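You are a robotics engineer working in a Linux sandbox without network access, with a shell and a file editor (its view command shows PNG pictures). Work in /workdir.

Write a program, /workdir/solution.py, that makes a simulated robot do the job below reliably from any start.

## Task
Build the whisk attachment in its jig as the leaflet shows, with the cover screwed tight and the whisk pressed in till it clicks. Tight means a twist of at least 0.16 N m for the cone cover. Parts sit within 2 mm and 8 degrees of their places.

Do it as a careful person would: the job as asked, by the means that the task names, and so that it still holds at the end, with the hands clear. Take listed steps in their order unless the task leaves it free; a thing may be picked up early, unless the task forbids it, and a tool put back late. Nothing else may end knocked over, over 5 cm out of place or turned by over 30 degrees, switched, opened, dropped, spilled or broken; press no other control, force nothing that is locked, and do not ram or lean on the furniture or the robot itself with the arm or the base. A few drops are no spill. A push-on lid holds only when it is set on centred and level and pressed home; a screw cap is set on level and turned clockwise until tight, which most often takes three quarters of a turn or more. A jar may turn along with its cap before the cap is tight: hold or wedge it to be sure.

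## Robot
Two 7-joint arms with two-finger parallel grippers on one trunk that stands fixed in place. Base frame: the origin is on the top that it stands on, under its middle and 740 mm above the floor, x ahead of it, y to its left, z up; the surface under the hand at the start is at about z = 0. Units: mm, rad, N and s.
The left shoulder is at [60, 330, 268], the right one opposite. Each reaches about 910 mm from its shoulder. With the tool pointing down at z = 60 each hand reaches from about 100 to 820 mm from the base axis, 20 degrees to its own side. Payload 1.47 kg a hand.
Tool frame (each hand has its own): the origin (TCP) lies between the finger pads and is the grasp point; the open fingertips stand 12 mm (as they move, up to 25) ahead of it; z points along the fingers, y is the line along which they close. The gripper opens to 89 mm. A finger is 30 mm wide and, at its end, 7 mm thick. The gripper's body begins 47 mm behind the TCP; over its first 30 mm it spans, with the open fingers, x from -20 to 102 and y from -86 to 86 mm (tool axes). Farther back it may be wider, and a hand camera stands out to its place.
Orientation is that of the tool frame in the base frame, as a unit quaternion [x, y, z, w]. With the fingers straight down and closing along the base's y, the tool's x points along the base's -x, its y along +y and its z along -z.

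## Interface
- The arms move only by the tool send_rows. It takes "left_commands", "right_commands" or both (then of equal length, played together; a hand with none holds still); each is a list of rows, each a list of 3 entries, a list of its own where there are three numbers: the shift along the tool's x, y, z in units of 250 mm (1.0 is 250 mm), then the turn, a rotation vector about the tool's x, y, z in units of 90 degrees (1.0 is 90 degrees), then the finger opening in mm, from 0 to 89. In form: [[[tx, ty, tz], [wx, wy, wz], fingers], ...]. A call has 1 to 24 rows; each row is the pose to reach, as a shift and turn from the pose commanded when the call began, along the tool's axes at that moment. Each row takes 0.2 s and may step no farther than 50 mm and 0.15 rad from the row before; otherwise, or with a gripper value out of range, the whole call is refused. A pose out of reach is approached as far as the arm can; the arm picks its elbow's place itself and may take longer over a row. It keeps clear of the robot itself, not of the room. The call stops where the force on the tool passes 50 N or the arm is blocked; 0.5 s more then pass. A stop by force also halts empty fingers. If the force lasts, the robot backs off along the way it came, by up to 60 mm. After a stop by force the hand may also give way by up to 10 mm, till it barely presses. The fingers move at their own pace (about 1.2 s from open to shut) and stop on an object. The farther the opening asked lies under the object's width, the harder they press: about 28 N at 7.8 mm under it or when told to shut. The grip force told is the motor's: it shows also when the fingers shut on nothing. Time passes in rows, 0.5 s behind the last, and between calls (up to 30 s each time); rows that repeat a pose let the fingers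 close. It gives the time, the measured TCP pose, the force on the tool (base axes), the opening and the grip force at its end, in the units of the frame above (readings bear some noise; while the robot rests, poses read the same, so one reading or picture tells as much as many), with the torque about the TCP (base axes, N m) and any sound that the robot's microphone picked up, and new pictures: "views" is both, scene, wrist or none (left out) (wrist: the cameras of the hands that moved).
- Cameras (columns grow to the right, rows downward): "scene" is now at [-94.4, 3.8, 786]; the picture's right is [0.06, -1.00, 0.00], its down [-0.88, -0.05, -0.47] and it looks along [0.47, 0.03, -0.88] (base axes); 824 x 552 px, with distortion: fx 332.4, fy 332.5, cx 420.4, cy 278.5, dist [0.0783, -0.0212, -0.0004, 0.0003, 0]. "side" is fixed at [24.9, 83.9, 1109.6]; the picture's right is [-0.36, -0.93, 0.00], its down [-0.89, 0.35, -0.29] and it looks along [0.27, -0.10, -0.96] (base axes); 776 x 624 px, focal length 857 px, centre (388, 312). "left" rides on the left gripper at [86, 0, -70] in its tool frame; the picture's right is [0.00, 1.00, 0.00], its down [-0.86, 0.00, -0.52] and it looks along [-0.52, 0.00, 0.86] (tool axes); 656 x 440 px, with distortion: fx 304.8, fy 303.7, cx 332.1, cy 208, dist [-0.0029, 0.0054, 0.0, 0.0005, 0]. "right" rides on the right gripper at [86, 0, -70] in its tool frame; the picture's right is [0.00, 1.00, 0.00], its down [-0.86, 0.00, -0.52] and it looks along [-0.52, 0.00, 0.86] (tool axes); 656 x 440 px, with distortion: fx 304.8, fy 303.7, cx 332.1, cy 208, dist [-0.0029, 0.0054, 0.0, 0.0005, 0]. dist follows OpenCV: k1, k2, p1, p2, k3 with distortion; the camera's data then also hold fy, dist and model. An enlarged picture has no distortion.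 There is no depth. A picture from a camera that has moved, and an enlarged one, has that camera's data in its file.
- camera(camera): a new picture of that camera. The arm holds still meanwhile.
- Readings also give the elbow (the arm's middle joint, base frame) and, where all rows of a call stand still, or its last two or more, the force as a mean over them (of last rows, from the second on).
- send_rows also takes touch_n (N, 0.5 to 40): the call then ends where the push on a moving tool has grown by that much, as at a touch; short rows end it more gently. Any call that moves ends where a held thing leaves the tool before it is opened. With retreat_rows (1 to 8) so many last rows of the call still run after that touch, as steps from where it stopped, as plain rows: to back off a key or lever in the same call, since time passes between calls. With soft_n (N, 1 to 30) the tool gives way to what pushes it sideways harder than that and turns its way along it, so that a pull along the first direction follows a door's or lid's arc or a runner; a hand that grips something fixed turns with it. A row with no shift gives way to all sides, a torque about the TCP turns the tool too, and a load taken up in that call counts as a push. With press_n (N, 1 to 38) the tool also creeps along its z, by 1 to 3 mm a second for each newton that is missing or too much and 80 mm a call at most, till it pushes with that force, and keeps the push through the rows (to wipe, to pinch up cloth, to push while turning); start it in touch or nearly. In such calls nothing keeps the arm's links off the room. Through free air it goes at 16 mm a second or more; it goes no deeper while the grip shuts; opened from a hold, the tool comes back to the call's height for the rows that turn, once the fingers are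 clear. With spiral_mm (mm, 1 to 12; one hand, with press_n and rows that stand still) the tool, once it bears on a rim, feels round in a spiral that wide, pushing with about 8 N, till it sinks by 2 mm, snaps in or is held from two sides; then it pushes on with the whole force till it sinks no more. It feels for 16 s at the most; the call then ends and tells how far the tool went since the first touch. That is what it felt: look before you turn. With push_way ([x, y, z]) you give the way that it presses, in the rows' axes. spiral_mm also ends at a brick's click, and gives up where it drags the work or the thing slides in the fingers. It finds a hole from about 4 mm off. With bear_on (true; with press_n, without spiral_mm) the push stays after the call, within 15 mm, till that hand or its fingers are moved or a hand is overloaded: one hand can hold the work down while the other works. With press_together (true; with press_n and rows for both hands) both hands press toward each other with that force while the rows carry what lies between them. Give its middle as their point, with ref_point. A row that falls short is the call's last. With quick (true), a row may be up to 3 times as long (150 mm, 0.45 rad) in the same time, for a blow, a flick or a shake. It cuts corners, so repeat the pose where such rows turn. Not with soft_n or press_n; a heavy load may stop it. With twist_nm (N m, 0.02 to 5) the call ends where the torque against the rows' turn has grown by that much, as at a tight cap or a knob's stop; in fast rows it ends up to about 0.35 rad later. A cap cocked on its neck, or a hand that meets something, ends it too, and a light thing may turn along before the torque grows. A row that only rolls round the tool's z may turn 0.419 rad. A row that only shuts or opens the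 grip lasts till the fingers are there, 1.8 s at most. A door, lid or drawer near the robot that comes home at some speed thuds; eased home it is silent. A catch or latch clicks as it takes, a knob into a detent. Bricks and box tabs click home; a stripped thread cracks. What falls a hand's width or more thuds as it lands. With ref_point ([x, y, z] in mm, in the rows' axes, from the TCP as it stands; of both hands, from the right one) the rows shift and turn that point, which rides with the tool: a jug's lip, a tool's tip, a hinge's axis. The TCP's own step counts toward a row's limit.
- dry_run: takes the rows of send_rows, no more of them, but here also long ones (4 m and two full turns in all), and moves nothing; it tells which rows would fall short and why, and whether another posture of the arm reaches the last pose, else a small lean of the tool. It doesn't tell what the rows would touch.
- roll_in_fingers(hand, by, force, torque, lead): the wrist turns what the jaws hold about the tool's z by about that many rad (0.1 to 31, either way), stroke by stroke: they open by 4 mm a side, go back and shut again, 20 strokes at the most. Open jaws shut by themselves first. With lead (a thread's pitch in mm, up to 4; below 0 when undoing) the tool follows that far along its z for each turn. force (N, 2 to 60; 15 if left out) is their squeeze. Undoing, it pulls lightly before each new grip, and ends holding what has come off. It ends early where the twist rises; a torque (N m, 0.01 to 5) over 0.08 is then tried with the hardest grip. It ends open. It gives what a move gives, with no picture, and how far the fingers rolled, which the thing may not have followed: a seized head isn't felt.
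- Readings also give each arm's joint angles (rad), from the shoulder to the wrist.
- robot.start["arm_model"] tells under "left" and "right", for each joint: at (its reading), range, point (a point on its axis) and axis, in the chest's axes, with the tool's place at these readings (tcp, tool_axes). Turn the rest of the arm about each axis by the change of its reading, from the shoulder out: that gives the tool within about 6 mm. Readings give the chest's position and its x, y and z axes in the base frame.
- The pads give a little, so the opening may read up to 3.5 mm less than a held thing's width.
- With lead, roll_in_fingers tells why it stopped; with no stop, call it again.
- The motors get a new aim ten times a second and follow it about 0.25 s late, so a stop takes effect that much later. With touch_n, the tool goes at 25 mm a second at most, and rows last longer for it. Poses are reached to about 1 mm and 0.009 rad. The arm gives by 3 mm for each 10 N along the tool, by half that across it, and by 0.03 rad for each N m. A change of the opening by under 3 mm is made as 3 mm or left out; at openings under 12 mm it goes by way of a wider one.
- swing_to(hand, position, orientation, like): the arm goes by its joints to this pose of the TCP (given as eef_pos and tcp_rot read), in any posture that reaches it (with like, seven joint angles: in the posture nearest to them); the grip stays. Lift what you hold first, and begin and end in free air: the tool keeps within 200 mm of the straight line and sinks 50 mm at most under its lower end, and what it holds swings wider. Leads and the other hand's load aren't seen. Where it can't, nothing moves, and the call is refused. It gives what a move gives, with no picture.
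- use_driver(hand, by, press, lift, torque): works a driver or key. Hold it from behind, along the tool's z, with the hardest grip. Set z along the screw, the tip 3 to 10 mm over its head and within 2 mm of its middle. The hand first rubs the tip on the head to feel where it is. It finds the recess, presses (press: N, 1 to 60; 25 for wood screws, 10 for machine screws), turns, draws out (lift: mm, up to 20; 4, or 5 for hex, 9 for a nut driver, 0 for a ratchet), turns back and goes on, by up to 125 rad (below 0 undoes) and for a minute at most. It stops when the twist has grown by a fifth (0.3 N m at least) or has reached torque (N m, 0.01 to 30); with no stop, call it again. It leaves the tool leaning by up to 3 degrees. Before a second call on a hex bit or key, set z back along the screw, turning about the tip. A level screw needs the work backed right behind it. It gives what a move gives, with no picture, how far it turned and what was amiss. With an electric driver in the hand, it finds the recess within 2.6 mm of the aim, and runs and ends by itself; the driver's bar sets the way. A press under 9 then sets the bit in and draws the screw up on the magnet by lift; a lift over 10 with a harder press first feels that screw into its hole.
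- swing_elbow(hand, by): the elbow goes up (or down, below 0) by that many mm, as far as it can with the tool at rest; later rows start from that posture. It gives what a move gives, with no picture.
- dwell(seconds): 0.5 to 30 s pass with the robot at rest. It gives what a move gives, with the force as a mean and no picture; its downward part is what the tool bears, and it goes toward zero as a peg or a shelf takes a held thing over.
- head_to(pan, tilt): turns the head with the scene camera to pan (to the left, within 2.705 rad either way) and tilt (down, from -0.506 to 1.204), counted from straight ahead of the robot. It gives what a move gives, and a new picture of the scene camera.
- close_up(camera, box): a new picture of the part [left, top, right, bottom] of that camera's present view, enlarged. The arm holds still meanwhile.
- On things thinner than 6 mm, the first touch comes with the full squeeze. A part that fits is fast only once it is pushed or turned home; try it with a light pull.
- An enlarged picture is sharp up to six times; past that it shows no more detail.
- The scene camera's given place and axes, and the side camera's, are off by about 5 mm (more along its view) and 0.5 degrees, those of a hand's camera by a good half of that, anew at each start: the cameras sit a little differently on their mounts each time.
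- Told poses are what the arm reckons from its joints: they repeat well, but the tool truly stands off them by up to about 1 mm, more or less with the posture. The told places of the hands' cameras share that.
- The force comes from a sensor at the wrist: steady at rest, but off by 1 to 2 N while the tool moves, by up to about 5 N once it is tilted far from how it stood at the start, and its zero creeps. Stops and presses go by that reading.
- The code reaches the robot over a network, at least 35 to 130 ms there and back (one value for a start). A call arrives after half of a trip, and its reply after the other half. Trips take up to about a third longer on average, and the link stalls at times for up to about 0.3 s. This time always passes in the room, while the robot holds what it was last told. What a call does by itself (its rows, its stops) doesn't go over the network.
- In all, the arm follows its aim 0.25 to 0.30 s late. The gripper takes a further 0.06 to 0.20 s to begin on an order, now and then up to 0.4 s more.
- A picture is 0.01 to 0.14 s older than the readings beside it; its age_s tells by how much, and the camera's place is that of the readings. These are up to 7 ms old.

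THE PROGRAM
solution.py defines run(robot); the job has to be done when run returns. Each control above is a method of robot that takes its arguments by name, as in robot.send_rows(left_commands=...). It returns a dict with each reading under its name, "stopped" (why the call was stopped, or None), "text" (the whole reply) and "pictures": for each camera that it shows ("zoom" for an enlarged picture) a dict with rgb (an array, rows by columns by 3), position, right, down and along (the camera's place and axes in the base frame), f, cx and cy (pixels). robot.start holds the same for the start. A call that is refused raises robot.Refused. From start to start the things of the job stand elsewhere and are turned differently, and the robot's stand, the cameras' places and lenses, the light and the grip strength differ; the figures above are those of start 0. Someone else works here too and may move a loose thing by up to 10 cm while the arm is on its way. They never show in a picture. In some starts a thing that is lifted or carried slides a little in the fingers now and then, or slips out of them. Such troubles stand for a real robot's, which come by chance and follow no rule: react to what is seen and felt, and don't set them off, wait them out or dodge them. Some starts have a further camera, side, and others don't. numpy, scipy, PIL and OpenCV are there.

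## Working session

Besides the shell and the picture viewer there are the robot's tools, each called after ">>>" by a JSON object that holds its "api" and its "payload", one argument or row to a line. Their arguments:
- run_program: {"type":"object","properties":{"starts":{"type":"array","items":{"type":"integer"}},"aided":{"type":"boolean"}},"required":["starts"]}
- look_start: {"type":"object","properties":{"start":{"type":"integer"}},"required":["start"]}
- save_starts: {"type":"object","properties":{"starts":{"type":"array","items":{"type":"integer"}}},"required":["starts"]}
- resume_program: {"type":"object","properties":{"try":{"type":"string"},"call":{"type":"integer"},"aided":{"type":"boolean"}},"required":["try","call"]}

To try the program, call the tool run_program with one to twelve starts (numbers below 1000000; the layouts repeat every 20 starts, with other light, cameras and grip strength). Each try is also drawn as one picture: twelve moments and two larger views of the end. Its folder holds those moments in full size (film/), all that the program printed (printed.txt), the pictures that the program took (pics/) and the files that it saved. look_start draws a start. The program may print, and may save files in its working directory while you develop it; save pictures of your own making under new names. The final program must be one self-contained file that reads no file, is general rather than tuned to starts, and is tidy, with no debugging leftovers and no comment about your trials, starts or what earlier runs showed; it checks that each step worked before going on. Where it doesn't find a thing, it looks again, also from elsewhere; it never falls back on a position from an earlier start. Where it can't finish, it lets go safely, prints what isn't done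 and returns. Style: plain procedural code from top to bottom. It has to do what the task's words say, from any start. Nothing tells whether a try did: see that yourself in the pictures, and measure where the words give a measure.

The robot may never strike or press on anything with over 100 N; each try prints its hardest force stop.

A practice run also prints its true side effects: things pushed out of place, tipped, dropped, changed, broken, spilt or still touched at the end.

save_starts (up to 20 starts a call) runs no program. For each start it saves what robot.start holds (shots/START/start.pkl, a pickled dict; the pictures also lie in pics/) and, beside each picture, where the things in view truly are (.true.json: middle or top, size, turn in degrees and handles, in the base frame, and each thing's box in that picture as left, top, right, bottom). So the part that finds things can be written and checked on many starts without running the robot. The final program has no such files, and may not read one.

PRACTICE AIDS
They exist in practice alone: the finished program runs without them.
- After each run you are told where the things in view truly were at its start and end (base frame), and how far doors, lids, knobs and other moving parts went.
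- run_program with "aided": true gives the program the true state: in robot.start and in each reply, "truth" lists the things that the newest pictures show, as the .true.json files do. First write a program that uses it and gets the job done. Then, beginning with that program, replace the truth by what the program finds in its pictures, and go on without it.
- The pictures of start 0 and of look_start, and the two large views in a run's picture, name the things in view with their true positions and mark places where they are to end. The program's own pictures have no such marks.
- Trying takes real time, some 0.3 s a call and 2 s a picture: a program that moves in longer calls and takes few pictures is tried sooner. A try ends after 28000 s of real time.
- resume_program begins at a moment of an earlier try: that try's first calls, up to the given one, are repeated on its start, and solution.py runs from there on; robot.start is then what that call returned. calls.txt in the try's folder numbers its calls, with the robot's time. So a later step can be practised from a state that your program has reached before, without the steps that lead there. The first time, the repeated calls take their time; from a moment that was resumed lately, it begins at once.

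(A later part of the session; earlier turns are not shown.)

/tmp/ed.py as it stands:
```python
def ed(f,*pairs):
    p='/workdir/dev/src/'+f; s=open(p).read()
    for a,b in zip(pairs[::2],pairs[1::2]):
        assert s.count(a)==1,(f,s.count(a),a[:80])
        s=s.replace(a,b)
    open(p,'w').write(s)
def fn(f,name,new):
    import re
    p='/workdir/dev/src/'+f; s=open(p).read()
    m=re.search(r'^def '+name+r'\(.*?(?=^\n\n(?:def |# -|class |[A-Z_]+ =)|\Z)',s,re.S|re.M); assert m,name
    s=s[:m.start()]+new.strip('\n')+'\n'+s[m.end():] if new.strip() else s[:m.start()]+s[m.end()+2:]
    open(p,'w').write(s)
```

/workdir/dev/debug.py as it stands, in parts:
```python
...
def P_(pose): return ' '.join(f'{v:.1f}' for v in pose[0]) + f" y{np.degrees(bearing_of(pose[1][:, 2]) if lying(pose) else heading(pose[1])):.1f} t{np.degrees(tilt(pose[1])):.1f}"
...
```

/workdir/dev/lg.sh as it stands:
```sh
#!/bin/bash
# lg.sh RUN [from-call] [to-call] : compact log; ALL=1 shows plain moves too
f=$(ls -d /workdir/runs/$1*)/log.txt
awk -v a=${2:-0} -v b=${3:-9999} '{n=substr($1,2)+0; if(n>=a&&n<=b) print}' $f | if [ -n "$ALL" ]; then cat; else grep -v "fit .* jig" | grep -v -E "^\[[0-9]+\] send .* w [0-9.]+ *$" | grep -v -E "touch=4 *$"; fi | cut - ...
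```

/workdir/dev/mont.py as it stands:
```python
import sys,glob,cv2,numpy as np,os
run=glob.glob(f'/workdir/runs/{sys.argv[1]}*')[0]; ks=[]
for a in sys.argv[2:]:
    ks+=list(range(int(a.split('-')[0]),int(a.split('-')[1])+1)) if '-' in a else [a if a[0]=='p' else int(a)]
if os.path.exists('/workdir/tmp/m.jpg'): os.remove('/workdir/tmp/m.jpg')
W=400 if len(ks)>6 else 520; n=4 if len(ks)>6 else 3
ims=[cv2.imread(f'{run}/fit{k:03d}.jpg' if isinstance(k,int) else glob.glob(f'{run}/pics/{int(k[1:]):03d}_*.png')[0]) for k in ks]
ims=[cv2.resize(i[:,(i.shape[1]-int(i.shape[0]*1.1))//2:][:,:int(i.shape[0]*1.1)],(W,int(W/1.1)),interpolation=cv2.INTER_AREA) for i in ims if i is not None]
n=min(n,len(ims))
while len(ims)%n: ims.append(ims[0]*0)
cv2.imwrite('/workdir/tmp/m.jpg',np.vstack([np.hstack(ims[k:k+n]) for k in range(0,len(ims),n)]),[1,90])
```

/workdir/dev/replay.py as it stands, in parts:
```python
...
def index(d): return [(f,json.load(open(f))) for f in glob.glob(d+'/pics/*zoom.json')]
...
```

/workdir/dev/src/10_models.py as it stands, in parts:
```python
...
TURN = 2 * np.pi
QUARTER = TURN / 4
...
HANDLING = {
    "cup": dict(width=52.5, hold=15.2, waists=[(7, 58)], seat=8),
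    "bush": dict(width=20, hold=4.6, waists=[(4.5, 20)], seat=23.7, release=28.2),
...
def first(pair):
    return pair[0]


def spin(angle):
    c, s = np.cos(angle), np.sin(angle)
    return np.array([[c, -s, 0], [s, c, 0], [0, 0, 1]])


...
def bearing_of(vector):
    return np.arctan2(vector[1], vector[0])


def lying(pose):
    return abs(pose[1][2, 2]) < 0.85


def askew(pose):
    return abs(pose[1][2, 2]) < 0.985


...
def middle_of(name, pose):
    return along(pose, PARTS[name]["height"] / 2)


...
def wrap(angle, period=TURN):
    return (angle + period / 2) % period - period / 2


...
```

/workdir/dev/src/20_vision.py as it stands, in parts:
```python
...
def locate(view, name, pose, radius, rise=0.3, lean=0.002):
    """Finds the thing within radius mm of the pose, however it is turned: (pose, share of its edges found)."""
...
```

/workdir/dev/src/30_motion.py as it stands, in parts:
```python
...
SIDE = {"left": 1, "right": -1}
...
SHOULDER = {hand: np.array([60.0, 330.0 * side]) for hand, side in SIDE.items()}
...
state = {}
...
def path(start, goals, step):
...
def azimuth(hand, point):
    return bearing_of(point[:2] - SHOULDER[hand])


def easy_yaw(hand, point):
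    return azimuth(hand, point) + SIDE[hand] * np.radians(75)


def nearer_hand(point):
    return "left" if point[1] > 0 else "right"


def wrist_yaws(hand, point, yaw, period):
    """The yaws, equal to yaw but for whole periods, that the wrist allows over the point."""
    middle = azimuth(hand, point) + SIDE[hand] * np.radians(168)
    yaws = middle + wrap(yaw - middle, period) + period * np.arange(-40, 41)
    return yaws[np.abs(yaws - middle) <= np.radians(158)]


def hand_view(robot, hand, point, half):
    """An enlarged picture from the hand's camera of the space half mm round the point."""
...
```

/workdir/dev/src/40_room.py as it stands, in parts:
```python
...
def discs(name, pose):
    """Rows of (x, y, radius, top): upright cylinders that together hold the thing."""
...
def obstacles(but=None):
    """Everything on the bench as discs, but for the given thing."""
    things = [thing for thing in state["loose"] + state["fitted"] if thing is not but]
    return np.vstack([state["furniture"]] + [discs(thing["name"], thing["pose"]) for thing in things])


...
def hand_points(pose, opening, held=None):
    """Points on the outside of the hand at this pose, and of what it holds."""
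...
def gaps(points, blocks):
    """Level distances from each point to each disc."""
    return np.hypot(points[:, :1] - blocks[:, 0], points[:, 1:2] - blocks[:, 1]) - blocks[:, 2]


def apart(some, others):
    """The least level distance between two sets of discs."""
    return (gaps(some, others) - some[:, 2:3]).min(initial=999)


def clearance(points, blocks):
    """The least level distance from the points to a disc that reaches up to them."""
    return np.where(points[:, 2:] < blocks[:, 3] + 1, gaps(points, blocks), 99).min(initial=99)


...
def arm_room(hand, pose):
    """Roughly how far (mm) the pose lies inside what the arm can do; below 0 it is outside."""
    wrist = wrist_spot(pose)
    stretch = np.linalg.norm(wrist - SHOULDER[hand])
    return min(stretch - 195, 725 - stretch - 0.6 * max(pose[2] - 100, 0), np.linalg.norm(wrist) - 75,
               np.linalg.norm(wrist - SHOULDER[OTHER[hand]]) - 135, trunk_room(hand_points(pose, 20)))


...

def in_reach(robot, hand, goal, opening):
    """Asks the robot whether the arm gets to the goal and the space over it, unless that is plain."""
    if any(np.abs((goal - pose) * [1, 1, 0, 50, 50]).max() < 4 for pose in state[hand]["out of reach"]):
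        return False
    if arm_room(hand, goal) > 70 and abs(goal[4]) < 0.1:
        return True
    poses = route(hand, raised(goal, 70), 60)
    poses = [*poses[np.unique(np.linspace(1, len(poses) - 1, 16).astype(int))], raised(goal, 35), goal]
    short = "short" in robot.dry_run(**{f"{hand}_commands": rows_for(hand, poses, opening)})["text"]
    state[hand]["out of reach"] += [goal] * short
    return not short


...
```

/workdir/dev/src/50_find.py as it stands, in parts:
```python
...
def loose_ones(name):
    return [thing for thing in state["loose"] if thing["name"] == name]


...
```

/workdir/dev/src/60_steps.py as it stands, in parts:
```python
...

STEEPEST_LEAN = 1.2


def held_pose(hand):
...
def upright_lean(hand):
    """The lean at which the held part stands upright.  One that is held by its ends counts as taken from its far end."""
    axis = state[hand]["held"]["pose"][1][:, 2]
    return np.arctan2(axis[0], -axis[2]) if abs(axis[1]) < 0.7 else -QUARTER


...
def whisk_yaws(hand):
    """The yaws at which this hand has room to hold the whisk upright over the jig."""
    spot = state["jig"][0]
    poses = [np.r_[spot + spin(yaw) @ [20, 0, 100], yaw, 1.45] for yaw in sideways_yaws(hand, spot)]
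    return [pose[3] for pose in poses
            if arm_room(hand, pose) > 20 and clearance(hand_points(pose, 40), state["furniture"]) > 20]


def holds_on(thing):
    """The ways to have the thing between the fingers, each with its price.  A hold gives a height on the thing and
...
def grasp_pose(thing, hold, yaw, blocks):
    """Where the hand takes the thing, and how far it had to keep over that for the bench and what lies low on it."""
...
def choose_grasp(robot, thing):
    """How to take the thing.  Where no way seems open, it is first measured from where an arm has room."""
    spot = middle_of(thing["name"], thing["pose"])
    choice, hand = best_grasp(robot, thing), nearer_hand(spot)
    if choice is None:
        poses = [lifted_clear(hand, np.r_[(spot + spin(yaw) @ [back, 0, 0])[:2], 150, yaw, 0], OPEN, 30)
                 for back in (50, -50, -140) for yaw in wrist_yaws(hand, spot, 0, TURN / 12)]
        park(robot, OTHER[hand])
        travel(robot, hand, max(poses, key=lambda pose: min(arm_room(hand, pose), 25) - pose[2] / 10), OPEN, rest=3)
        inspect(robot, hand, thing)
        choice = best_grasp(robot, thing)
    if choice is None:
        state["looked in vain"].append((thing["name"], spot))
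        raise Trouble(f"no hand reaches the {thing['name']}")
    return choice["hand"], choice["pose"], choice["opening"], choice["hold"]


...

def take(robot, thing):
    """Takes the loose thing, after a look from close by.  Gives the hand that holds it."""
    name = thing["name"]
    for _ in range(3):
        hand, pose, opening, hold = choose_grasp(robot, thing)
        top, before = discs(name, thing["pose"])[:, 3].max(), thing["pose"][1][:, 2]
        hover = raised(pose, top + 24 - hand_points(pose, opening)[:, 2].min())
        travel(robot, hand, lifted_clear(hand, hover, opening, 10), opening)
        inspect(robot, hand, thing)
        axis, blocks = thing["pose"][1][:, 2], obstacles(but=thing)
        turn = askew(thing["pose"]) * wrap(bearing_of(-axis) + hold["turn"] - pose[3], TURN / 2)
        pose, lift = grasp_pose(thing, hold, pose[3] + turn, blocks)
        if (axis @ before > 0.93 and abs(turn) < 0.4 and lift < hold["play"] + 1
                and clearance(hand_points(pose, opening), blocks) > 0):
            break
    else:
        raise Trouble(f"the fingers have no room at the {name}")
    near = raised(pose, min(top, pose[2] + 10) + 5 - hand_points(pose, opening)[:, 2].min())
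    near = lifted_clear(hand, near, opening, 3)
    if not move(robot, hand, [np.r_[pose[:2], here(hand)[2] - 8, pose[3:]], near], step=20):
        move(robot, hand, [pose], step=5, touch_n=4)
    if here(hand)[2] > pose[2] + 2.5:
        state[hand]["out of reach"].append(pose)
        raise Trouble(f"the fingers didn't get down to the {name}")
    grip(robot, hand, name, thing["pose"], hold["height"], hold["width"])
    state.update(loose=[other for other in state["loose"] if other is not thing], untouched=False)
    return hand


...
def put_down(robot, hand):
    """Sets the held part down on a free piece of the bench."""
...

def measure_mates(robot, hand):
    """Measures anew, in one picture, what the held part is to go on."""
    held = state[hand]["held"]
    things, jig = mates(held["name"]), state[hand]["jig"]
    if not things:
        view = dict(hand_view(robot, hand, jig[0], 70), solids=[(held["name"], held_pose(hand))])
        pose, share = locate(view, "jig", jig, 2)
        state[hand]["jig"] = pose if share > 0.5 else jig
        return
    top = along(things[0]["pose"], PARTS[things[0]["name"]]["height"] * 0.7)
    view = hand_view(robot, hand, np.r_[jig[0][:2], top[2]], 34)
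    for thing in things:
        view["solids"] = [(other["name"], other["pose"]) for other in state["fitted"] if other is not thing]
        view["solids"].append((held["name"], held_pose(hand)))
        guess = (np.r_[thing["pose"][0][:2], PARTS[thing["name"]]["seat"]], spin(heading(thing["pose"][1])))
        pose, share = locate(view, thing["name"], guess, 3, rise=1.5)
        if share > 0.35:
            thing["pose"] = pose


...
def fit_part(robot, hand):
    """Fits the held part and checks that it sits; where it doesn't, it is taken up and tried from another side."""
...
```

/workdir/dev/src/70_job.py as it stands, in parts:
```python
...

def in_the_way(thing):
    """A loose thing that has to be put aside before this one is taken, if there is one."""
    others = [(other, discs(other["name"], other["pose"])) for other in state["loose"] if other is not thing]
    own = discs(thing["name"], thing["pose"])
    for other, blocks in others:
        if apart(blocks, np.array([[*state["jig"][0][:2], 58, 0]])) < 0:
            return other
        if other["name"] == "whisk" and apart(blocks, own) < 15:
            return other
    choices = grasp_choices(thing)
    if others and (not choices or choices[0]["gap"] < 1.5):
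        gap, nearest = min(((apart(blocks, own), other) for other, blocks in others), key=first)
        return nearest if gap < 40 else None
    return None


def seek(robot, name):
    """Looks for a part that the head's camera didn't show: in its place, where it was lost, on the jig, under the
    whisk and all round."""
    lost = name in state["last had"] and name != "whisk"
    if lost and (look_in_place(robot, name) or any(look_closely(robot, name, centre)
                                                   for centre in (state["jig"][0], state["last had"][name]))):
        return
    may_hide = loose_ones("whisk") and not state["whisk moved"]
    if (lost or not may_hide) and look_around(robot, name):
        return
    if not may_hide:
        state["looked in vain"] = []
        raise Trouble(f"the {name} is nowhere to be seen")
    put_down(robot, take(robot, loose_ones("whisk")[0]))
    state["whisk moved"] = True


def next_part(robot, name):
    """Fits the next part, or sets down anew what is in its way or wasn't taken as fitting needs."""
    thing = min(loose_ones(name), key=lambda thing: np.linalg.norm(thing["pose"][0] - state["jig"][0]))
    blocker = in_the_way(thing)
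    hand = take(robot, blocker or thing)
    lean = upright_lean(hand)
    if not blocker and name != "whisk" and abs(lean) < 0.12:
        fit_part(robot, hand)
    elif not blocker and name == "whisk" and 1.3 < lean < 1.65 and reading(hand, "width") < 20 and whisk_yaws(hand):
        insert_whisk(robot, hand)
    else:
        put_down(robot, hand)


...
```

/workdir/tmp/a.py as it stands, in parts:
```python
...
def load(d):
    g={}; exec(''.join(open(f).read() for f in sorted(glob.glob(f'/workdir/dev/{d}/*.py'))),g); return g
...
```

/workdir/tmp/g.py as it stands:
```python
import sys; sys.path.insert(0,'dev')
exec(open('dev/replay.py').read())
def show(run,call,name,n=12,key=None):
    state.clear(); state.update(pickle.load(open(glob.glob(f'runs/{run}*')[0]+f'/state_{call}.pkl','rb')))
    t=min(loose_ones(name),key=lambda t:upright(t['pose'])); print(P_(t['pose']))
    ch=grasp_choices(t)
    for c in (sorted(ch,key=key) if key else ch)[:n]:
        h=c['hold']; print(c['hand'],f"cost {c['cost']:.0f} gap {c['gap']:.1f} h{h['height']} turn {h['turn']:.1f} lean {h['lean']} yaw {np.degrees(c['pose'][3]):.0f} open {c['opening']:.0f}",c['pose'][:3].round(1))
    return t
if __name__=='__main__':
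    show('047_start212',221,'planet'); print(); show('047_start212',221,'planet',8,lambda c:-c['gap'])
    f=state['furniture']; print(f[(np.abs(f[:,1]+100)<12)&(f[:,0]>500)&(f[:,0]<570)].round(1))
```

```bash
cd /workdir; f() { ALL=1 W=260 dev/lg.sh 047_start$1 $2 $3 | sed 's/ q .* g / g /' | grep -v -E "swin|head r" | awk '!/ (srch|fit) [0-9]/ || $NF>0.45' | cut -c1-220; echo; }; f 202 375 378; f 208 420 426; f 213 204 262
```

```text
[375] DROPPED whisk row 10 of 22 [359.5, -223.0, 49.6] w 0.0 None
[375] send r 715.7 359.5 -223.0 49.6 y-62.2 l13.1 F 0.2 -3.9 11.7 T 0.06 g 22.2 w 0.0  
[375] TROUBLE the whisk slipped out of the fingers
[375] MARK trouble
[375] >> survey
[377] send r 719.0 357.9 -234.0 99.3 y-62.8 l12.2 F 0.0 0.1 0.0 T -0.02 g 22.7 w 0.0  stopped in row 3 (right hand): the held thing left the tool; the commanded pose is now the measured one
[377] TROUBLE stopped in row 3 (right hand): the held thing left the tool; the commanded pose is now the measured one
[377] MARK trouble
[377] >> survey
[378] send r 722.0 329.9 -460.2 320.2 y-74.5 l0.0 F 0.5 -0.1 0.0 T -0.02 g 23.0 w 0.0  

[420] send r 924.9 465.5 -313.4 42.8 y67.2 l0.1 F 0.8 -0.8 0.0 T 0.0 g 27.9 w 43.2  
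[421] send r 930.3 424.7 -253.0 60.5 y151.1 l-0.4 F 0.8 -0.9 0.3 T 0.0 g 27.5 w 43.2  
[423] DROPPED whisk row 0 of 22 [422.5, -244.8, 63.4] w 23.2 None
[423] send r 933.1 422.5 -244.8 63.4 y162.8 l0.5 F -2.7 -4.4 21.8 T 0.01 g 28.4 w 23.2  
[423] TROUBLE the whisk slid in the fingers
[423] MARK trouble
[423] >> put_down right
[424] send r 934.0 422.1 -244.0 65.6 y162.9 l0.5 F -2.1 -2.2 20.4 T 0.04 g 27.1 w 18.7  
[424] TROUBLE the whisk slid in the fingers
[424] MARK trouble
[424] >> put_down right
[425] send r 935.0 417.8 -245.1 74.2 y162.9 l0.2 F 0.7 -0.7 0.3 T -0.01 g 23.1 w 0.0  stopped in row 3 (right hand): the held thing left the tool; the commanded pose is now the measured one
[425] TROUBLE the whisk slipped out of the fingers
[425] MARK trouble
[425] >> survey

[204] DROPPED spindle row 1 of 16 [429.9, -247.0, 78.4] w 14.4 None
[204] send r 371.2 429.9 -247.0 78.4 y-29.4 l-0.1 F -2.0 -2.4 5.0 T -0.01 g 27.5 w 14.4  
[205] send r 373.4 412.3 -10.8 111.1 y-15.9 l-0.1 F -0.4 -0.2 -0.6 T 0.0 g 28.3 w 11.2  
[206] TROUBLE the spindle isn't to be seen in the fingers
[206] MARK trouble
[206] >> put_down right
[207] send r 375.8 412.4 -11.0 110.9 y-15.9 l-0.2 F -0.3 -0.1 -0.6 T 0.01 g 27.9 w 11.2  
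[208] send r 378.5 285.7 100.3 62.6 y-32.6 l0.4 F 0.6 -0.1 1.0 T -0.01 g 27.8 w 11.2  
[209] send r 379.5 285.4 100.2 62.6 y-32.5 l0.5 F 0.0 -0.1 0.6 T -0.01 g 28.2 w 11.2 touch=3 stopped in row 2 (right hand): TOUCH
[210] send r 380.9 285.4 100.3 62.6 y-32.5 l0.5 F -0.3 -0.1 0.0 T 0.0 g 0.0 w 15.6  
[211] send r 381.7 285.0 99.7 70.9 y-32.5 l0.5 F -0.1 -0.1 -0.1 T -0.01 g 0.0 w 15.6  
[212] send r 382.9 284.8 99.7 70.8 y-32.5 l0.5 F -0.1 -0.2 -0.1 T 0.0 g 0.1 w 20.4  
[212] >> survey
[214] send r 390.4 328.7 -460.7 319.9 y-74.7 l0.3 F -0.3 -0.1 0.0 T 0.0 g 0.0 w 20.4  
[224] NOTED 9s whisk 385 199 T83; cover 92 113; spindle 289 96; bearing 104 -161; seal 301 -62; spacer 253 -101 MISSING []
[224] >> take spindle
[225] send l 417.0 288.1 96.1 90.0 y26.2 l0.1 F -0.1 0.3 0.3 T 0.01 g 0.1 w 25.6  
[226]   srch 74 spindle 289.4 95.3 -0.6 y-173.5 t0.2 s 1.13
[227] send l 418.4 289.7 95.7 70.7 y26.2 l0.2 F -0.1 0.3 0.1 T 0.01 g 0.0 w 25.6  
[228] send l 420.0 289.4 94.9 46.6 y26.7 l-0.3 F 0.1 0.2 0.0 T 0.01 g 0.1 w 25.6 touch=4 
[229] send l 421.6 289.3 95.0 46.5 y26.7 l-0.3 F 0.0 0.2 0.1 T 0.01 g 27.8 w 11.6  
[229] >> line_up left 0
[230] send l 424.9 394.7 30.4 111.3 y65.6 l0.1 F -0.3 0.0 -0.5 T 0.01 g 27.9 w 11.6  
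[231]   fit 75 spindle 394.8 30.4 64.3 y-134.4 t0.2 s 0.79
[231]   fit 76 spindle 394.7 30.4 64.3 y-134.4 t0.2 s 0.8
[233] send l 427.2 379.5 -1.2 102.1 y73.3 l0.0 F -0.1 0.0 -0.2 T 0.01 g 27.8 w 11.6  
[234] send l 428.6 379.9 -0.8 98.6 y73.3 l-0.1 F -0.1 0.0 0.4 T 0.01 g 27.9 w 11.6 touch=7 stopped in row 4 (left hand): TOUCH
[235] send l 445.8 379.1 -0.1 98.4 y72.0 l0.0 F -0.2 -1.9 6.8 T 0.01 g 27.8 w 11.6 press=8 spira=2 the left tool went since the first touch: [-1.6, 1.3, -0.2]
[236] send l 447.0 378.4 1.2 98.2 y73.9 l-0.1 F -0.4 -0.5 0.8 T 0.01 g 28.1 w 11.6 touch=7 stopped in row 3 (left hand): TOUCH
[237] send l 448.0 378.0 2.3 104.7 y74.5 l-0.0 F -0.5 0.2 -0.5 T -0.01 g 27.7 w 11.6  
[237] >> line_up left 0.7
[238] send l 449.8 390.4 33.7 110.9 y73.6 l-0.1 F 0.0 0.1 -0.4 T 0.01 g 28.3 w 11.6  
[239]   fit 80 spindle 390.2 33.8 63.9 y-125.6 t0.6 s 0.78
[239]   fit 81 spindle 390.2 33.8 63.9 y-125.6 t0.6 s 0.78
[241] send l 452.2 378.6 -0.0 102.7 y76.7 l0.2 F -0.2 0.0 -0.5 T 0.02 g 28.0 w 11.6  
[242] send l 453.5 378.9 -0.2 98.5 y76.7 l0.1 F 0.1 -0.2 0.2 T 0.01 g 27.7 w 11.6 touch=7 stopped in row 4 (left hand): TOUCH
[243] send l 470.7 377.7 0.4 98.3 y75.9 l-0.0 F -1.8 -0.7 8.3 T 0.02 g 27.7 w 11.6 press=8 spira=2 the left tool went since the first touch: [-1.7, 1.2, -0.2]
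[244] send l 471.9 377.9 1.1 98.3 y77.1 l0.2 F -0.4 -0.1 0.8 T 0.01 g 28.2 w 11.6 touch=7 stopped in row 3 (left hand): TOUCH
[245] send l 472.9 377.8 2.4 104.8 y77.7 l0.2 F -0.5 0.0 -0.5 T 0.01 g 28.2 w 11.6  
[245] >> line_up left -0.6
[246] send l 474.7 387.3 33.9 110.7 y77.1 l-0.3 F -0.1 -0.1 -0.6 T 0.02 g 27.6 w 11.6  
[247]   fit 85 spindle 387.2 34.4 63.9 y-121.2 t0.8 s 0.79
[247]   fit 86 spindle 387.2 34.4 63.9 y-121.2 t0.9 s 0.79
[248]   fit 88 planet 392.5 2.0 36.5 y4.5 t0.0 s 0.47
[249] send l 477.0 378.5 0.1 102.2 y80.3 l-0.0 F -0.3 0.0 -0.2 T 0.01 g 28.1 w 11.6  
[250] send l 478.5 379.1 -0.1 98.3 y80.3 l-0.0 F -0.3 0.5 0.7 T 0.01 g 28.0 w 11.6 touch=7 stopped in row 4 (left hand): TOUCH
[251] send l 495.7 378.2 -1.8 98.1 y79.5 l0.3 F 1.7 -0.9 5.4 T 0.02 g 28.0 w 11.6 press=8 spira=2 the left tool went since the first touch: [-1.4, -1.1, -0.1]
[252] send l 496.8 377.4 -1.0 98.0 y80.8 l0.2 F 0.3 -0.1 0.6 T 0.01 g 28.1 w 11.6 touch=7 stopped in row 3 (left hand): TOUCH
[253] send l 497.8 375.9 -0.1 104.2 y81.2 l-0.3 F -0.2 0.0 -0.3 T 0.01 g 28.2 w 11.6  
[253] >> line_up left 1.4
[254] send l 499.6 385.0 34.4 110.3 y80.8 l0.2 F -0.1 -0.1 -0.4 T 0.0 g 27.6 w 11.6  
[255]   fit 90 spindle 385.0 34.5 63.7 y-117.3 t0.6 s 0.79
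[255]   fit 91 spindle 385.0 34.5 63.7 y-117.3 t0.6 s 0.79
[257] send l 501.8 376.7 0.5 102.5 y89.0 l0.2 F -0.1 0.0 -0.4 T 0.01 g 27.8 w 11.6  
[258] send l 503.2 377.4 0.4 98.1 y89.5 l-0.3 F 0.0 0.3 0.5 T 0.01 g 28.0 w 11.6 touch=7 stopped in row 4 (left hand): TOUCH
[259] send l 520.4 377.1 -1.6 97.7 y88.5 l0.2 F 1.5 0.6 6.4 T 0.01 g 27.8 w 12.0 press=8 spira=2 the left tool went since the first touch: [-0.8, -1.0, -0.5]
[260] send l 521.6 377.1 -1.7 97.7 y89.6 l-0.1 F -0.6 0.7 0.8 T 0.0 g 27.5 w 12.0 touch=7 stopped in row 3 (left hand): TOUCH
[261] send l 522.7 377.2 -1.8 104.1 y89.7 l0.1 F -0.2 0.2 -0.4 T 0.01 g 28.1 w 12.0  
[261] TROUBLE the spindle doesn't go in
[261] MARK trouble
[261] >> put_down left
[262] send l 523.5 377.0 -2.0 105.0 y89.6 l-0.0 F -0.3 -0.1 -0.5 T -0.01 g 28.2 w 12.0  
```

```bash
cd /workdir; f() { ALL=1 W=260 dev/lg.sh 047_start$1 $2 $3 | sed 's/ q .* g / g /' | grep -v -E "swin|head r" | grep -E " fit |>>|TROU|touch|press" | cut -c1-220; echo; }; f 213 150 200;  f 213 229 305; python dev/mont.py 047_start213 77 78 79 87 88 89
```

```text
[151] send r 286.9 352.4 -154.6 31.3 y-23.4 l0.1 F -0.2 -0.2 0.1 T 0.0 g 0.0 w 27.9 touch=4 
[152] >> line_up right 0
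[154]   fit 47 planet 404.5 -37.8 62.5 y-24.4 t0.2 s 0.91
[155]   fit 48 sun pinion 380.0 -0.4 18.3 y6.5 t0.0 s 0.88
[155]   fit 49 carrier 379.6 -0.7 29.2 y105.8 t0.0 s 0.84
[155]   fit 50 carrier 379.6 -0.7 29.2 y105.8 t0.1 s 0.85
[157] send r 296.4 392.0 -2.9 73.6 y-70.8 l-0.3 F -0.2 0.0 0.3 T 0.0 g 28.1 w 12.7 touch=7 
[162]   fit 51 planet 392.5 -3.7 37.0 y-21.9 t0.4 s 0.92
[162] >> take planet
[166] send r 309.8 387.3 -198.1 30.8 y3.8 l-0.0 F -0.3 -0.2 0.2 T -0.01 g 0.1 w 27.9 touch=4 
[167] >> line_up right 0
[169]   fit 53 planet 405.5 -13.4 63.8 y8.9 t0.4 s 0.96
[170]   fit 54 sun pinion 379.5 -0.4 18.4 y6.2 t0.0 s 0.82
[170]   fit 55 carrier 379.6 -0.7 29.2 y105.2 t0.0 s 0.9
[170]   fit 56 carrier 379.5 -0.7 29.2 y105.2 t0.1 s 0.9
[172] send r 318.7 370.3 -10.2 72.5 y-2.7 l0.1 F -0.4 0.0 0.0 T -0.01 g 28.4 w 12.7 touch=7 
[177]   fit 57 planet 370.9 -9.6 36.9 y10.7 t0.2 s 0.92
[177] >> take ring gear
[184] send l 338.4 378.3 120.6 31.6 y20.7 l0.3 F -0.1 0.0 -0.1 T -0.01 g 0.1 w 60.8 touch=4 
[185] >> line_up left 0
[187]   fit 59 ring gear 414.8 17.7 64.6 y14.1 t1.0 s 0.96
[188]   fit 60 planet 376.5 10.8 37.3 y71.9 t0.0 s 0.92
[188]   fit 61 planet 392.6 -4.7 37.1 y-21.5 t0.0 s 0.9
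[188]   fit 62 planet 370.9 -10.6 37.0 y10.7 t0.0 s 0.87
[190] send l 346.8 380.8 -1.0 60.4 y27.7 l-0.1 F -1.3 1.7 5.2 T -0.01 g 26.8 w 46.8 touch=7 
[195]   fit 63 ring gear 380.8 -1.4 28.9 y14.1 t0.1 s 0.99
[195] >> take spindle

[229] >> line_up left 0
[231]   fit 75 spindle 394.8 30.4 64.3 y-134.4 t0.2 s 0.79
[231]   fit 76 spindle 394.7 30.4 64.3 y-134.4 t0.2 s 0.8
[232]   fit 77 planet 375.9 11.6 36.4 y93.0 t0.0 s 0.4
[232]   fit 78 planet 392.5 -0.9 36.6 y-17.9 t0.0 s 0.36
[232]   fit 79 planet 371.4 -12.0 36.1 y37.1 t0.0 s 0.43
[234] send l 428.6 379.9 -0.8 98.6 y73.3 l-0.1 F -0.1 0.0 0.4 T 0.01 g 27.9 w 11.6 touch=7 stopped in row 4 (left hand): TOUCH
[235] send l 445.8 379.1 -0.1 98.4 y72.0 l0.0 F -0.2 -1.9 6.8 T 0.01 g 27.8 w 11.6 press=8 spira=2 the left tool went since the first touch: [-1.6, 1.3, -0.2]
[236] send l 447.0 378.4 1.2 98.2 y73.9 l-0.1 F -0.4 -0.5 0.8 T 0.01 g 28.1 w 11.6 touch=7 stopped in row 3 (left hand): TOUCH
[237] >> line_up left 0.7
[239]   fit 80 spindle 390.2 33.8 63.9 y-125.6 t0.6 s 0.78
[239]   fit 81 spindle 390.2 33.8 63.9 y-125.6 t0.6 s 0.78
[240]   fit 82 planet 373.3 12.2 36.0 y98.0 t0.0 s 0.35
[240]   fit 83 planet 392.6 0.2 36.3 y-3.3 t0.0 s 0.38
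[240]   fit 84 planet 369.3 -8.8 36.8 y37.1 t0.0 s 0.33
[242] send l 453.5 378.9 -0.2 98.5 y76.7 l0.1 F 0.1 -0.2 0.2 T 0.01 g 27.7 w 11.6 touch=7 stopped in row 4 (left hand): TOUCH
[243] send l 470.7 377.7 0.4 98.3 y75.9 l-0.0 F -1.8 -0.7 8.3 T 0.02 g 27.7 w 11.6 press=8 spira=2 the left tool went since the first touch: [-1.7, 1.2, -0.2]
[244] send l 471.9 377.9 1.1 98.3 y77.1 l0.2 F -0.4 -0.1 0.8 T 0.01 g 28.2 w 11.6 touch=7 stopped in row 3 (left hand): TOUCH
[245] >> line_up left -0.6
[247]   fit 85 spindle 387.2 34.4 63.9 y-121.2 t0.8 s 0.79
[247]   fit 86 spindle 387.2 34.4 63.9 y-121.2 t0.9 s 0.79
[248]   fit 87 planet 372.6 10.7 36.5 y111.7 t0.0 s 0.37
[248]   fit 88 planet 392.5 2.0 36.5 y4.5 t0.0 s 0.47
[248]   fit 89 planet 373.2 -13.0 36.3 y47.6 t0.0 s 0.31
[250] send l 478.5 379.1 -0.1 98.3 y80.3 l-0.0 F -0.3 0.5 0.7 T 0.01 g 28.0 w 11.6 touch=7 stopped in row 4 (left hand): TOUCH
[251] send l 495.7 378.2 -1.8 98.1 y79.5 l0.3 F 1.7 -0.9 5.4 T 0.02 g 28.0 w 11.6 press=8 spira=2 the left tool went since the first touch: [-1.4, -1.1, -0.1]
[252] send l 496.8 377.4 -1.0 98.0 y80.8 l0.2 F 0.3 -0.1 0.6 T 0.01 g 28.1 w 11.6 touch=7 stopped in row 3 (left hand): TOUCH
[253] >> line_up left 1.4
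[255]   fit 90 spindle 385.0 34.5 63.7 y-117.3 t0.6 s 0.79
[255]   fit 91 spindle 385.0 34.5 63.7 y-117.3 t0.6 s 0.79
[256]   fit 92 planet 371.3 9.1 36.6 y121.0 t0.0 s 0.39
[256]   fit 93 planet 389.9 5.9 36.1 y3.2 t0.0 s 0.41
[256]   fit 94 planet 374.0 -12.9 36.5 y41.6 t0.0 s 0.32
[258] send l 503.2 377.4 0.4 98.1 y89.5 l-0.3 F 0.0 0.3 0.5 T 0.01 g 28.0 w 11.6 touch=7 stopped in row 4 (left hand): TOUCH
[259] send l 520.4 377.1 -1.6 97.7 y88.5 l0.2 F 1.5 0.6 6.4 T 0.01 g 27.8 w 12.0 press=8 spira=2 the left tool went since the first touch: [-0.8, -1.0, -0.5]
[260] send l 521.6 377.1 -1.7 97.7 y89.6 l-0.1 F -0.6 0.7 0.8 T 0.0 g 27.5 w 12.0 touch=7 stopped in row 3 (left hand): TOUCH
[261] TROUBLE the spindle doesn't go in
[261] >> put_down left
[264] send l 529.5 260.2 0.8 45.9 y36.1 l0.8 F -0.1 0.1 0.0 T 0.0 g 27.6 w 12.0 touch=3 stopped in row 8 (left hand): TOUCH
[267] >> survey
[280] >> take spindle
[285] send l 568.6 259.7 0.4 46.7 y31.1 l-0.1 F -0.3 -0.1 -0.1 T 0.0 g 0.2 w 26.0 touch=4 
[286] >> line_up left 0
[288]   fit 96 spindle 383.0 36.1 63.7 y131.5 t0.5 s 0.79
[288]   fit 97 spindle 383.0 36.1 63.7 y131.6 t0.6 s 0.78
[289]   fit 98 planet 369.7 5.6 37.3 y121.5 t0.0 s 0.9
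[289]   fit 99 planet 392.3 5.1 37.4 y2.2 t0.0 s 0.97
[289]   fit 100 planet 374.2 -11.5 36.8 y50.5 t0.0 s 0.37
[291] send l 577.2 378.2 -1.3 98.5 y90.3 l-0.0 F -0.5 0.2 0.8 T 0.0 g 27.8 w 12.0 touch=7 stopped in row 4 (left hand): TOUCH
[292] send l 594.4 377.5 1.5 93.8 y89.4 l0.2 F 2.0 -1.6 1.7 T 0.01 g 27.5 w 12.0 press=8 spira=2 the left tool went since the first touch: [-1.0, 3.1, -4.7]
[297]   fit 101 spindle 378.8 0.9 46.6 y140.1 t0.3 s 0.84
[297]   fit 102 spindle 378.8 0.9 46.6 y140.1 t0.3 s 0.84
[297] >> take spacer
[303] send r 613.0 253.1 -99.6 27.6 y-22.1 l-0.2 F -0.4 0.2 0.2 T 0.0 g 0.1 w 32.4 touch=4 
[304] >> line_up right 0
```

View /workdir/tmp/m.jpg

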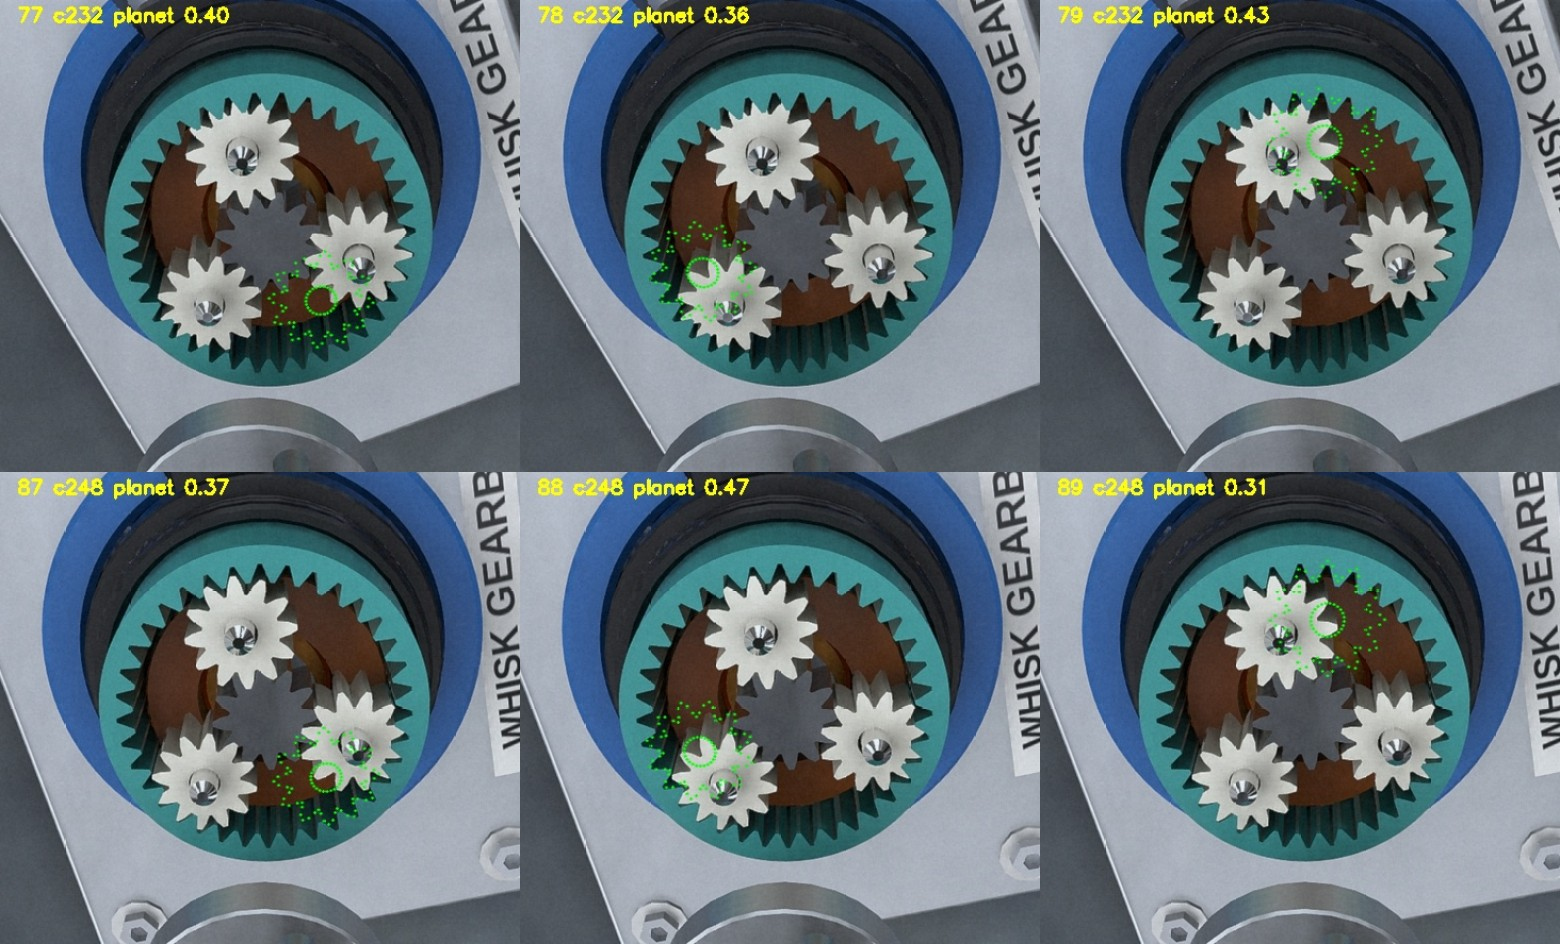

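```bash
cd /workdir; export OMP_NUM_THREADS=1; cat dev/ed.py; cat > tmp/e.py <<'E'
import sys; sys.path.insert(0,'dev')
from ed import ed, fn
ed('10_models', 'waists=[(7, 58)], seat=8', 'waists=[(7, 60)], seat=8')
ed('40_room', '''def in_reach(robot, hand, goal, opening):
    """Asks the robot whether the arm gets to the goal and the space over it, unless that is plain."""
    if any(np.abs((goal - pose) * [1, 1, 0, 50, 50]).max() < 4 for pose in state[hand]["out of reach"]):
        return False
''', '''def ruled_out(hand, goal):
    return any(np.abs((goal - pose) * [1, 1, 0, 50, 50]).max() < 4 for pose in state[hand]["out of reach"])


def in_reach(robot, hand, goal, opening):
    """Asks the robot whether the arm gets to the goal and the space over it, unless that is plain."""
    if ruled_out(hand, goal):
        return False
''')
fn('60_steps', 'grasp_choices', '''def grasp_yaws(thing, hold):
    """A yaw at which the fingers close across the thing, and the step to the next such yaw.  A cup that is upside
    down is taken with its lugs aslant: they are then neither under the fingers nor on the bench when it is turned."""
    position, rotation = thing["pose"]
    if askew(thing["pose"]):
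        return bearing_of(-rotation[:, 2]) + hold["turn"], TURN / 2
    if thing["name"] == "cup" and lying(thing["pose"]):
        return bearing_of(rotation[:, 0]) + TURN / 8, QUARTER
    return azimuth(nearer_hand(position), position), TURN / 20


def grasp_choices(thing):
    """The ways to take the thing, the best first."""
    axis, middle, choices = thing["pose"][1][:, 2], middle_of(thing["name"], thing["pose"]), []
    blocks = obstacles(but=thing)
    blocks = blocks[gaps(middle[None], blocks)[0] < 290]
    for hand, hold in itertools.product(SIDE, holds_on(thing)):
        toll = np.linalg.norm(middle[:2] - SHOULDER[hand]) / 10 + hold["price"]
        toll += 150 * (thing["name"] == "whisk" and not whisk_yaws(hand))
        for yaw in wrist_yaws(hand, middle, *grasp_yaws(thing, hold)):
            pose, lift = grasp_pose(thing, hold, yaw, blocks)
            room, backwards = arm_room(hand, pose), lying(thing["pose"]) and spin(yaw)[:, 0] @ axis > 0.5
            if room < 0 or lift > hold["play"] or ruled_out(hand, pose):
                continue
            cost = (toll + 200 * backwards + max(0, 40 - room) + 8 * max(0, 10 - room)
                    + 4 * abs(yaw - easy_yaw(hand, state["jig"][0])))
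            for opening, more in ((hold["width"] + 14, 0), (hold["width"] + 7, 10)):
                gap = min(clearance(hand_points(pose, wide), blocks) for wide in (opening, hold["width"]))
                more += 4 * max(0, 10 - gap) + 500 * (gap < FINGER_ROOM) + 60 * max(0, -gap)
                choices.append(dict(cost=cost + more, gap=gap, hand=hand, pose=pose, opening=opening, hold=hold))
    return sorted(choices, key=lambda choice: choice["cost"])


def first_to_take(thing):
    """The thing itself or, where others lie on the jig or leave the fingers no room, the one to put aside first."""
    others = [(other, discs(other["name"], other["pose"])) for other in state["loose"] if other is not thing]
    jig, own, chain = np.array([[*state["jig"][0][:2], 58, 0]]), discs(thing["name"], thing["pose"]), []
    thing = next((other for other, blocks in others
                  if apart(blocks, jig) < 0 or other["name"] == "whisk" and apart(blocks, own) < 15), thing)
    while thing and len(chain) < 3:
        choices, own = grasp_choices(thing), discs(thing["name"], thing["pose"])
        chain.append((choices[0]["gap"] if choices else -99, thing))
        others = [(other, blocks) for other, blocks in others if other is not thing]
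        if choices:
            points = hand_points(choices[0]["pose"], choices[0]["opening"])
            thing = next((other for other, blocks in others if clearance(points, blocks) < FINGER_ROOM), None)
        else:
            thing = next((other for other, blocks in others if apart(blocks, own) < 30), None)
    return max(chain, key=first)[1]
''')
ed('60_steps', 'STEEPEST_LEAN = 1.2\n', 'STEEPEST_LEAN = 1.2\nFINGER_ROOM = 1.5\n',
 '''    return choice["hand"], choice["pose"], choice["opening"], choice["hold"]
''', '''    return choice["hand"], choice["pose"], choice["opening"], choice["hold"], choice["gap"]
''',
'''def take(robot, thing):
    """Takes the loose thing, after a look from close by.  Gives the hand that holds it."""
    name = thing["name"]
    for _ in range(3):
        hand, pose, opening, hold = choose_grasp(robot, thing)
''', '''def take(robot, wanted):
    """Takes the loose thing, or else what is in its way, after a look from close by.  Gives the hand and the name."""
    for _ in range(4):
        thing = first_to_take(wanted)
        name, (hand, pose, opening, hold, gap) = thing["name"], choose_grasp(robot, thing)
''',
'''        axis, blocks = thing["pose"][1][:, 2], obstacles(but=thing)
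        turn = askew(thing["pose"]) * wrap(bearing_of(-axis) + hold["turn"] - pose[3], TURN / 2)
        pose, lift = grasp_pose(thing, hold, pose[3] + turn, blocks)
        if (axis @ before > 0.93 and abs(turn) < 0.4 and lift < hold["play"] + 1
                and clearance(hand_points(pose, opening), blocks) > 0):
''', '''        (yaw, period), blocks = grasp_yaws(thing, hold), obstacles(but=thing)
        turn = wrap(yaw - pose[3], period)
        pose, lift = grasp_pose(thing, hold, pose[3] + turn, blocks)
        if (thing["pose"][1][:, 2] @ before > 0.93 and abs(turn) < 0.4 and lift < hold["play"] + 1
                and clearance(hand_points(pose, opening), blocks) > min(0, gap - 2)):
''',
'''untouched=False)
    return hand
''', '''untouched=False)
    return hand, name
''',
'''def measure_mates(robot, hand):''', '''def follow_planets(view, planets):
    """Turns the planets' noted places round the sun pinion to where the picture shows the first of them."""
    hub = np.mean([thing["pose"][0] for thing in planets], 0)
    position, rotation = planets[0]["pose"]
    turn = max(np.radians(np.r_[-60:60:15]),
               key=lambda turn: locate(view, "planet", (hub + spin(turn) @ (position - hub), rotation), 2.5)[1])
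    for thing in planets:
        thing["pose"] = (hub + spin(turn) @ (thing["pose"][0] - hub), thing["pose"][1])


def measure_mates(robot, hand):''',
'''    view = hand_view(robot, hand, np.r_[jig[0][:2], top[2]], 34)
''', '''    view = hand_view(robot, hand, np.r_[jig[0][:2], top[2]], 34)
    if things[0]["name"] == "planet" and locate(view, "planet", things[0]["pose"], 2.5)[1] < 0.6:
        follow_planets(view, things)
''')
s=open('dev/src/70_job.py').read()
a=s.index('def in_the_way'); b=s.index('def seek'); open('dev/src/70_job.py','w').write(s[:a]+s[b:])
ed('70_job', '''    put_down(robot, take(robot, loose_ones("whisk")[0]))
    state["whisk moved"] = True
''', '''    hand, taken = take(robot, loose_ones("whisk")[0])
    put_down(robot, hand)
    state["whisk moved"] = taken == "whisk"
''', '''    blocker = in_the_way(thing)
    hand = take(robot, blocker or thing)
    lean = upright_lean(hand)
    if not blocker and name != "whisk" and abs(lean) < 0.12:
        fit_part(robot, hand)
    elif not blocker and name == "whisk" and''', '''    hand, taken = take(robot, thing)
    lean = upright_lean(hand)
    if taken == name != "whisk" and abs(lean) < 0.12:
        fit_part(robot, hand)
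    elif taken == name == "whisk" and''')
E
python tmp/e.py; cat > tmp/g2.py <<'E'
exec(open('tmp/g.py').read().split("if __name__")[0])
for c in (134,149,172):
    t=show('047_start203',c,'whisk',2); t0=time.time(); print('first', first_to_take(t)['name'], time.time()-t0); 
t=show('047_start212',221,'planet',4); print(P_(first_to_take(t)['pose']))
t=show('047_start217',129 and 104,'cup',4)
for k in (77,82,87,92):
    v,r=load('047_start213',k); state.update(pickle.load(open('runs/047_start213/state_195.pkl','rb'))); v['solids']=[]
    pl=[t for t in state['fitted'] if t['name']=='planet']; t0=time.time(); follow_planets(v,pl); print(time.time()-t0,[(P_(p),round(s,2)) for p,s in (locate(v,'planet',t['pose'],3,rise=1.5) for t in pl)])
E
python tmp/g2.py
```

```text
def ed(f,*pairs):
    p='/workdir/dev/src/'+f; s=open(p).read()
    for a,b in zip(pairs[::2],pairs[1::2]):
        assert s.count(a)==1,(f,s.count(a),a[:80])
        s=s.replace(a,b)
    open(p,'w').write(s)
def fn(f,name,new):
    import re
    p='/workdir/dev/src/'+f; s=open(p).read()
    m=re.search(r'^def '+name+r'\(.*?(?=^\n\n(?:def |# -|class |[A-Z_]+ =)|\Z)',s,re.S|re.M); assert m,name
    s=s[:m.start()]+new.strip('\n')+'\n'+s[m.end():] if new.strip() else s[:m.start()]+s[m.end()+2:]
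    open(p,'w').write(s)
233.2 202.1 5.5 y-13.5 t82.6
right cost 207 gap 1.8 h26 turn 0.0 lean 0.4 yaw -194 open 21 [254.9 196.9  30.4]
left cost 605 gap -3.9 h26 turn 0.0 lean 0 yaw 166 open 21 [262.1 195.1  27.2]Traceback (most recent call last):
  File "/workdir/tmp/e.py", line 3, in <module>
    ed('10_models', 'waists=[(7, 58)], seat=8', 'waists=[(7, 60)], seat=8')
    ~~^^^^^^^^^^^^^^^^^^^^^^^^^^^^^^^^^^^^^^^^^^^^^^^^^^^^^^^^^^^^^^^^^^^^^
  File "/workdir/dev/ed.py", line 2, in ed
    p='/workdir/dev/src/'+f; s=open(p).read()
                               ~~~~^^^
FileNotFoundError: [Errno 2] No such file or directory: '/workdir/dev/src/10_models'
Traceback (most recent call last):
  File "/workdir/tmp/g2.py", line 3, in <module>
    t=show('047_start203',c,'whisk',2); t0=time.time(); print('first', first_to_take(t)['name'], time.time()-t0);
                                                                       ^^^^^^^^^^^^^
NameError: name 'first_to_take' is not defined
```

```bash
cd /workdir; export OMP_NUM_THREADS=1; sed -i -E "s/(ed|fn)\('([0-9]+_[a-z]+)'/\1('\2.py'/" tmp/e.py; python tmp/e.py && python tmp/g2.py
```

```text
233.2 202.1 5.5 y-13.5 t82.6
right cost 207 gap 1.8 h26 turn 0.0 lean 0.4 yaw -194 open 21 [254.9 196.9  30.4]
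right cost 808 gap -1.6 h26 turn 0.0 lean 0.4 yaw -194 open 28 [254.9 196.9  30.4]
first whisk 0.46749401092529297
232.5 205.2 4.9 y-13.8 t82.6
left cost 913 gap -2.0 h26 turn 0.0 lean 0 yaw -14 open 21 [253.6 200.   26.6]
right cost 934 gap -2.9 h36 turn 0.0 lean 0.4 yaw -194 open 21 [263.8 197.5  30.4]
first ring gear 1.3159770965576172
232.9 205.5 5.3 y-14.7 t82.6
left cost 934 gap -2.4 h26 turn 0.0 lean 0 yaw -15 open 21 [254. 200.  27.]
right cost 952 gap -3.2 h36 turn 0.0 lean 0.4 yaw -195 open 21 [264.1 197.3  30.4]
first ring gear 1.2480356693267822
528.8 -94.5 7.3 y-82.0 t90.1
right cost 982 gap -1.2 h5.125 turn 1.6 lean -0.15 yaw 8 open 17 [ 516.8 -101.4   28.5]
right cost 990 gap -1.5 h5.125 turn 1.6 lean -0.15 yaw 8 open 24 [ 516.8 -101.4   28.5]
left cost 990 gap -1.2 h5.125 turn 1.6 lean -0.15 yaw 8 open 17 [ 516.8 -101.4   28.5]
left cost 998 gap -1.5 h5.125 turn 1.6 lean -0.15 yaw 8 open 24 [ 516.8 -101.4   28.5]
528.8 -94.5 7.3 y-82.0 t90.1
335.1 374.1 33.0 y-76.1 t90.0
left cost 34 gap 71.6 h7 turn 0.0 lean -0.45 yaw 104 open 74 [340.  354.4  42.2]
left cost 44 gap 71.6 h7 turn 0.0 lean -0.45 yaw 104 open 67 [340.  354.4  42.2]
left cost 54 gap 90.4 h7 turn 0.0 lean -0.3 yaw 104 open 74 [339.6 355.9  44. ]
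left cost 64 gap 90.4 h7 turn 0.0 lean -0.3 yaw 104 open 67 [339.6 355.9  44. ]
0.13674497604370117 [('368.4 7.2 37.6 y99.0 t0.0', np.float32(0.93)), ('390.9 4.9 37.7 y-5.3 t0.0', np.float32(0.84)), ('377.1 -13.4 37.6 y9.2 t0.0', np.float32(0.9))]
0.12605667114257812 [('390.5 5.7 37.5 y89.1 t0.0', np.float32(0.92)), ('383.4 -12.3 37.0 y-10.1 t0.0', np.float32(0.35)), ('365.7 1.8 36.8 y15.6 t0.0', np.float32(0.3))]
0.13536620140075684 [('390.1 7.1 37.6 y69.9 t0.0', np.float32(0.9)), ('385.9 -12.1 37.1 y-4.8 t0.0', np.float32(0.33)), ('366.4 5.3 36.8 y17.1 t0.0', np.float32(0.35))]
0.13209199905395508 [('390.0 6.1 37.4 y69.5 t0.0', np.float32(0.93)), ('379.7 -14.1 37.2 y2.3 t0.0', np.float32(0.86)), ('367.2 4.4 37.2 y34.3 t0.0', np.float32(0.87))]
```

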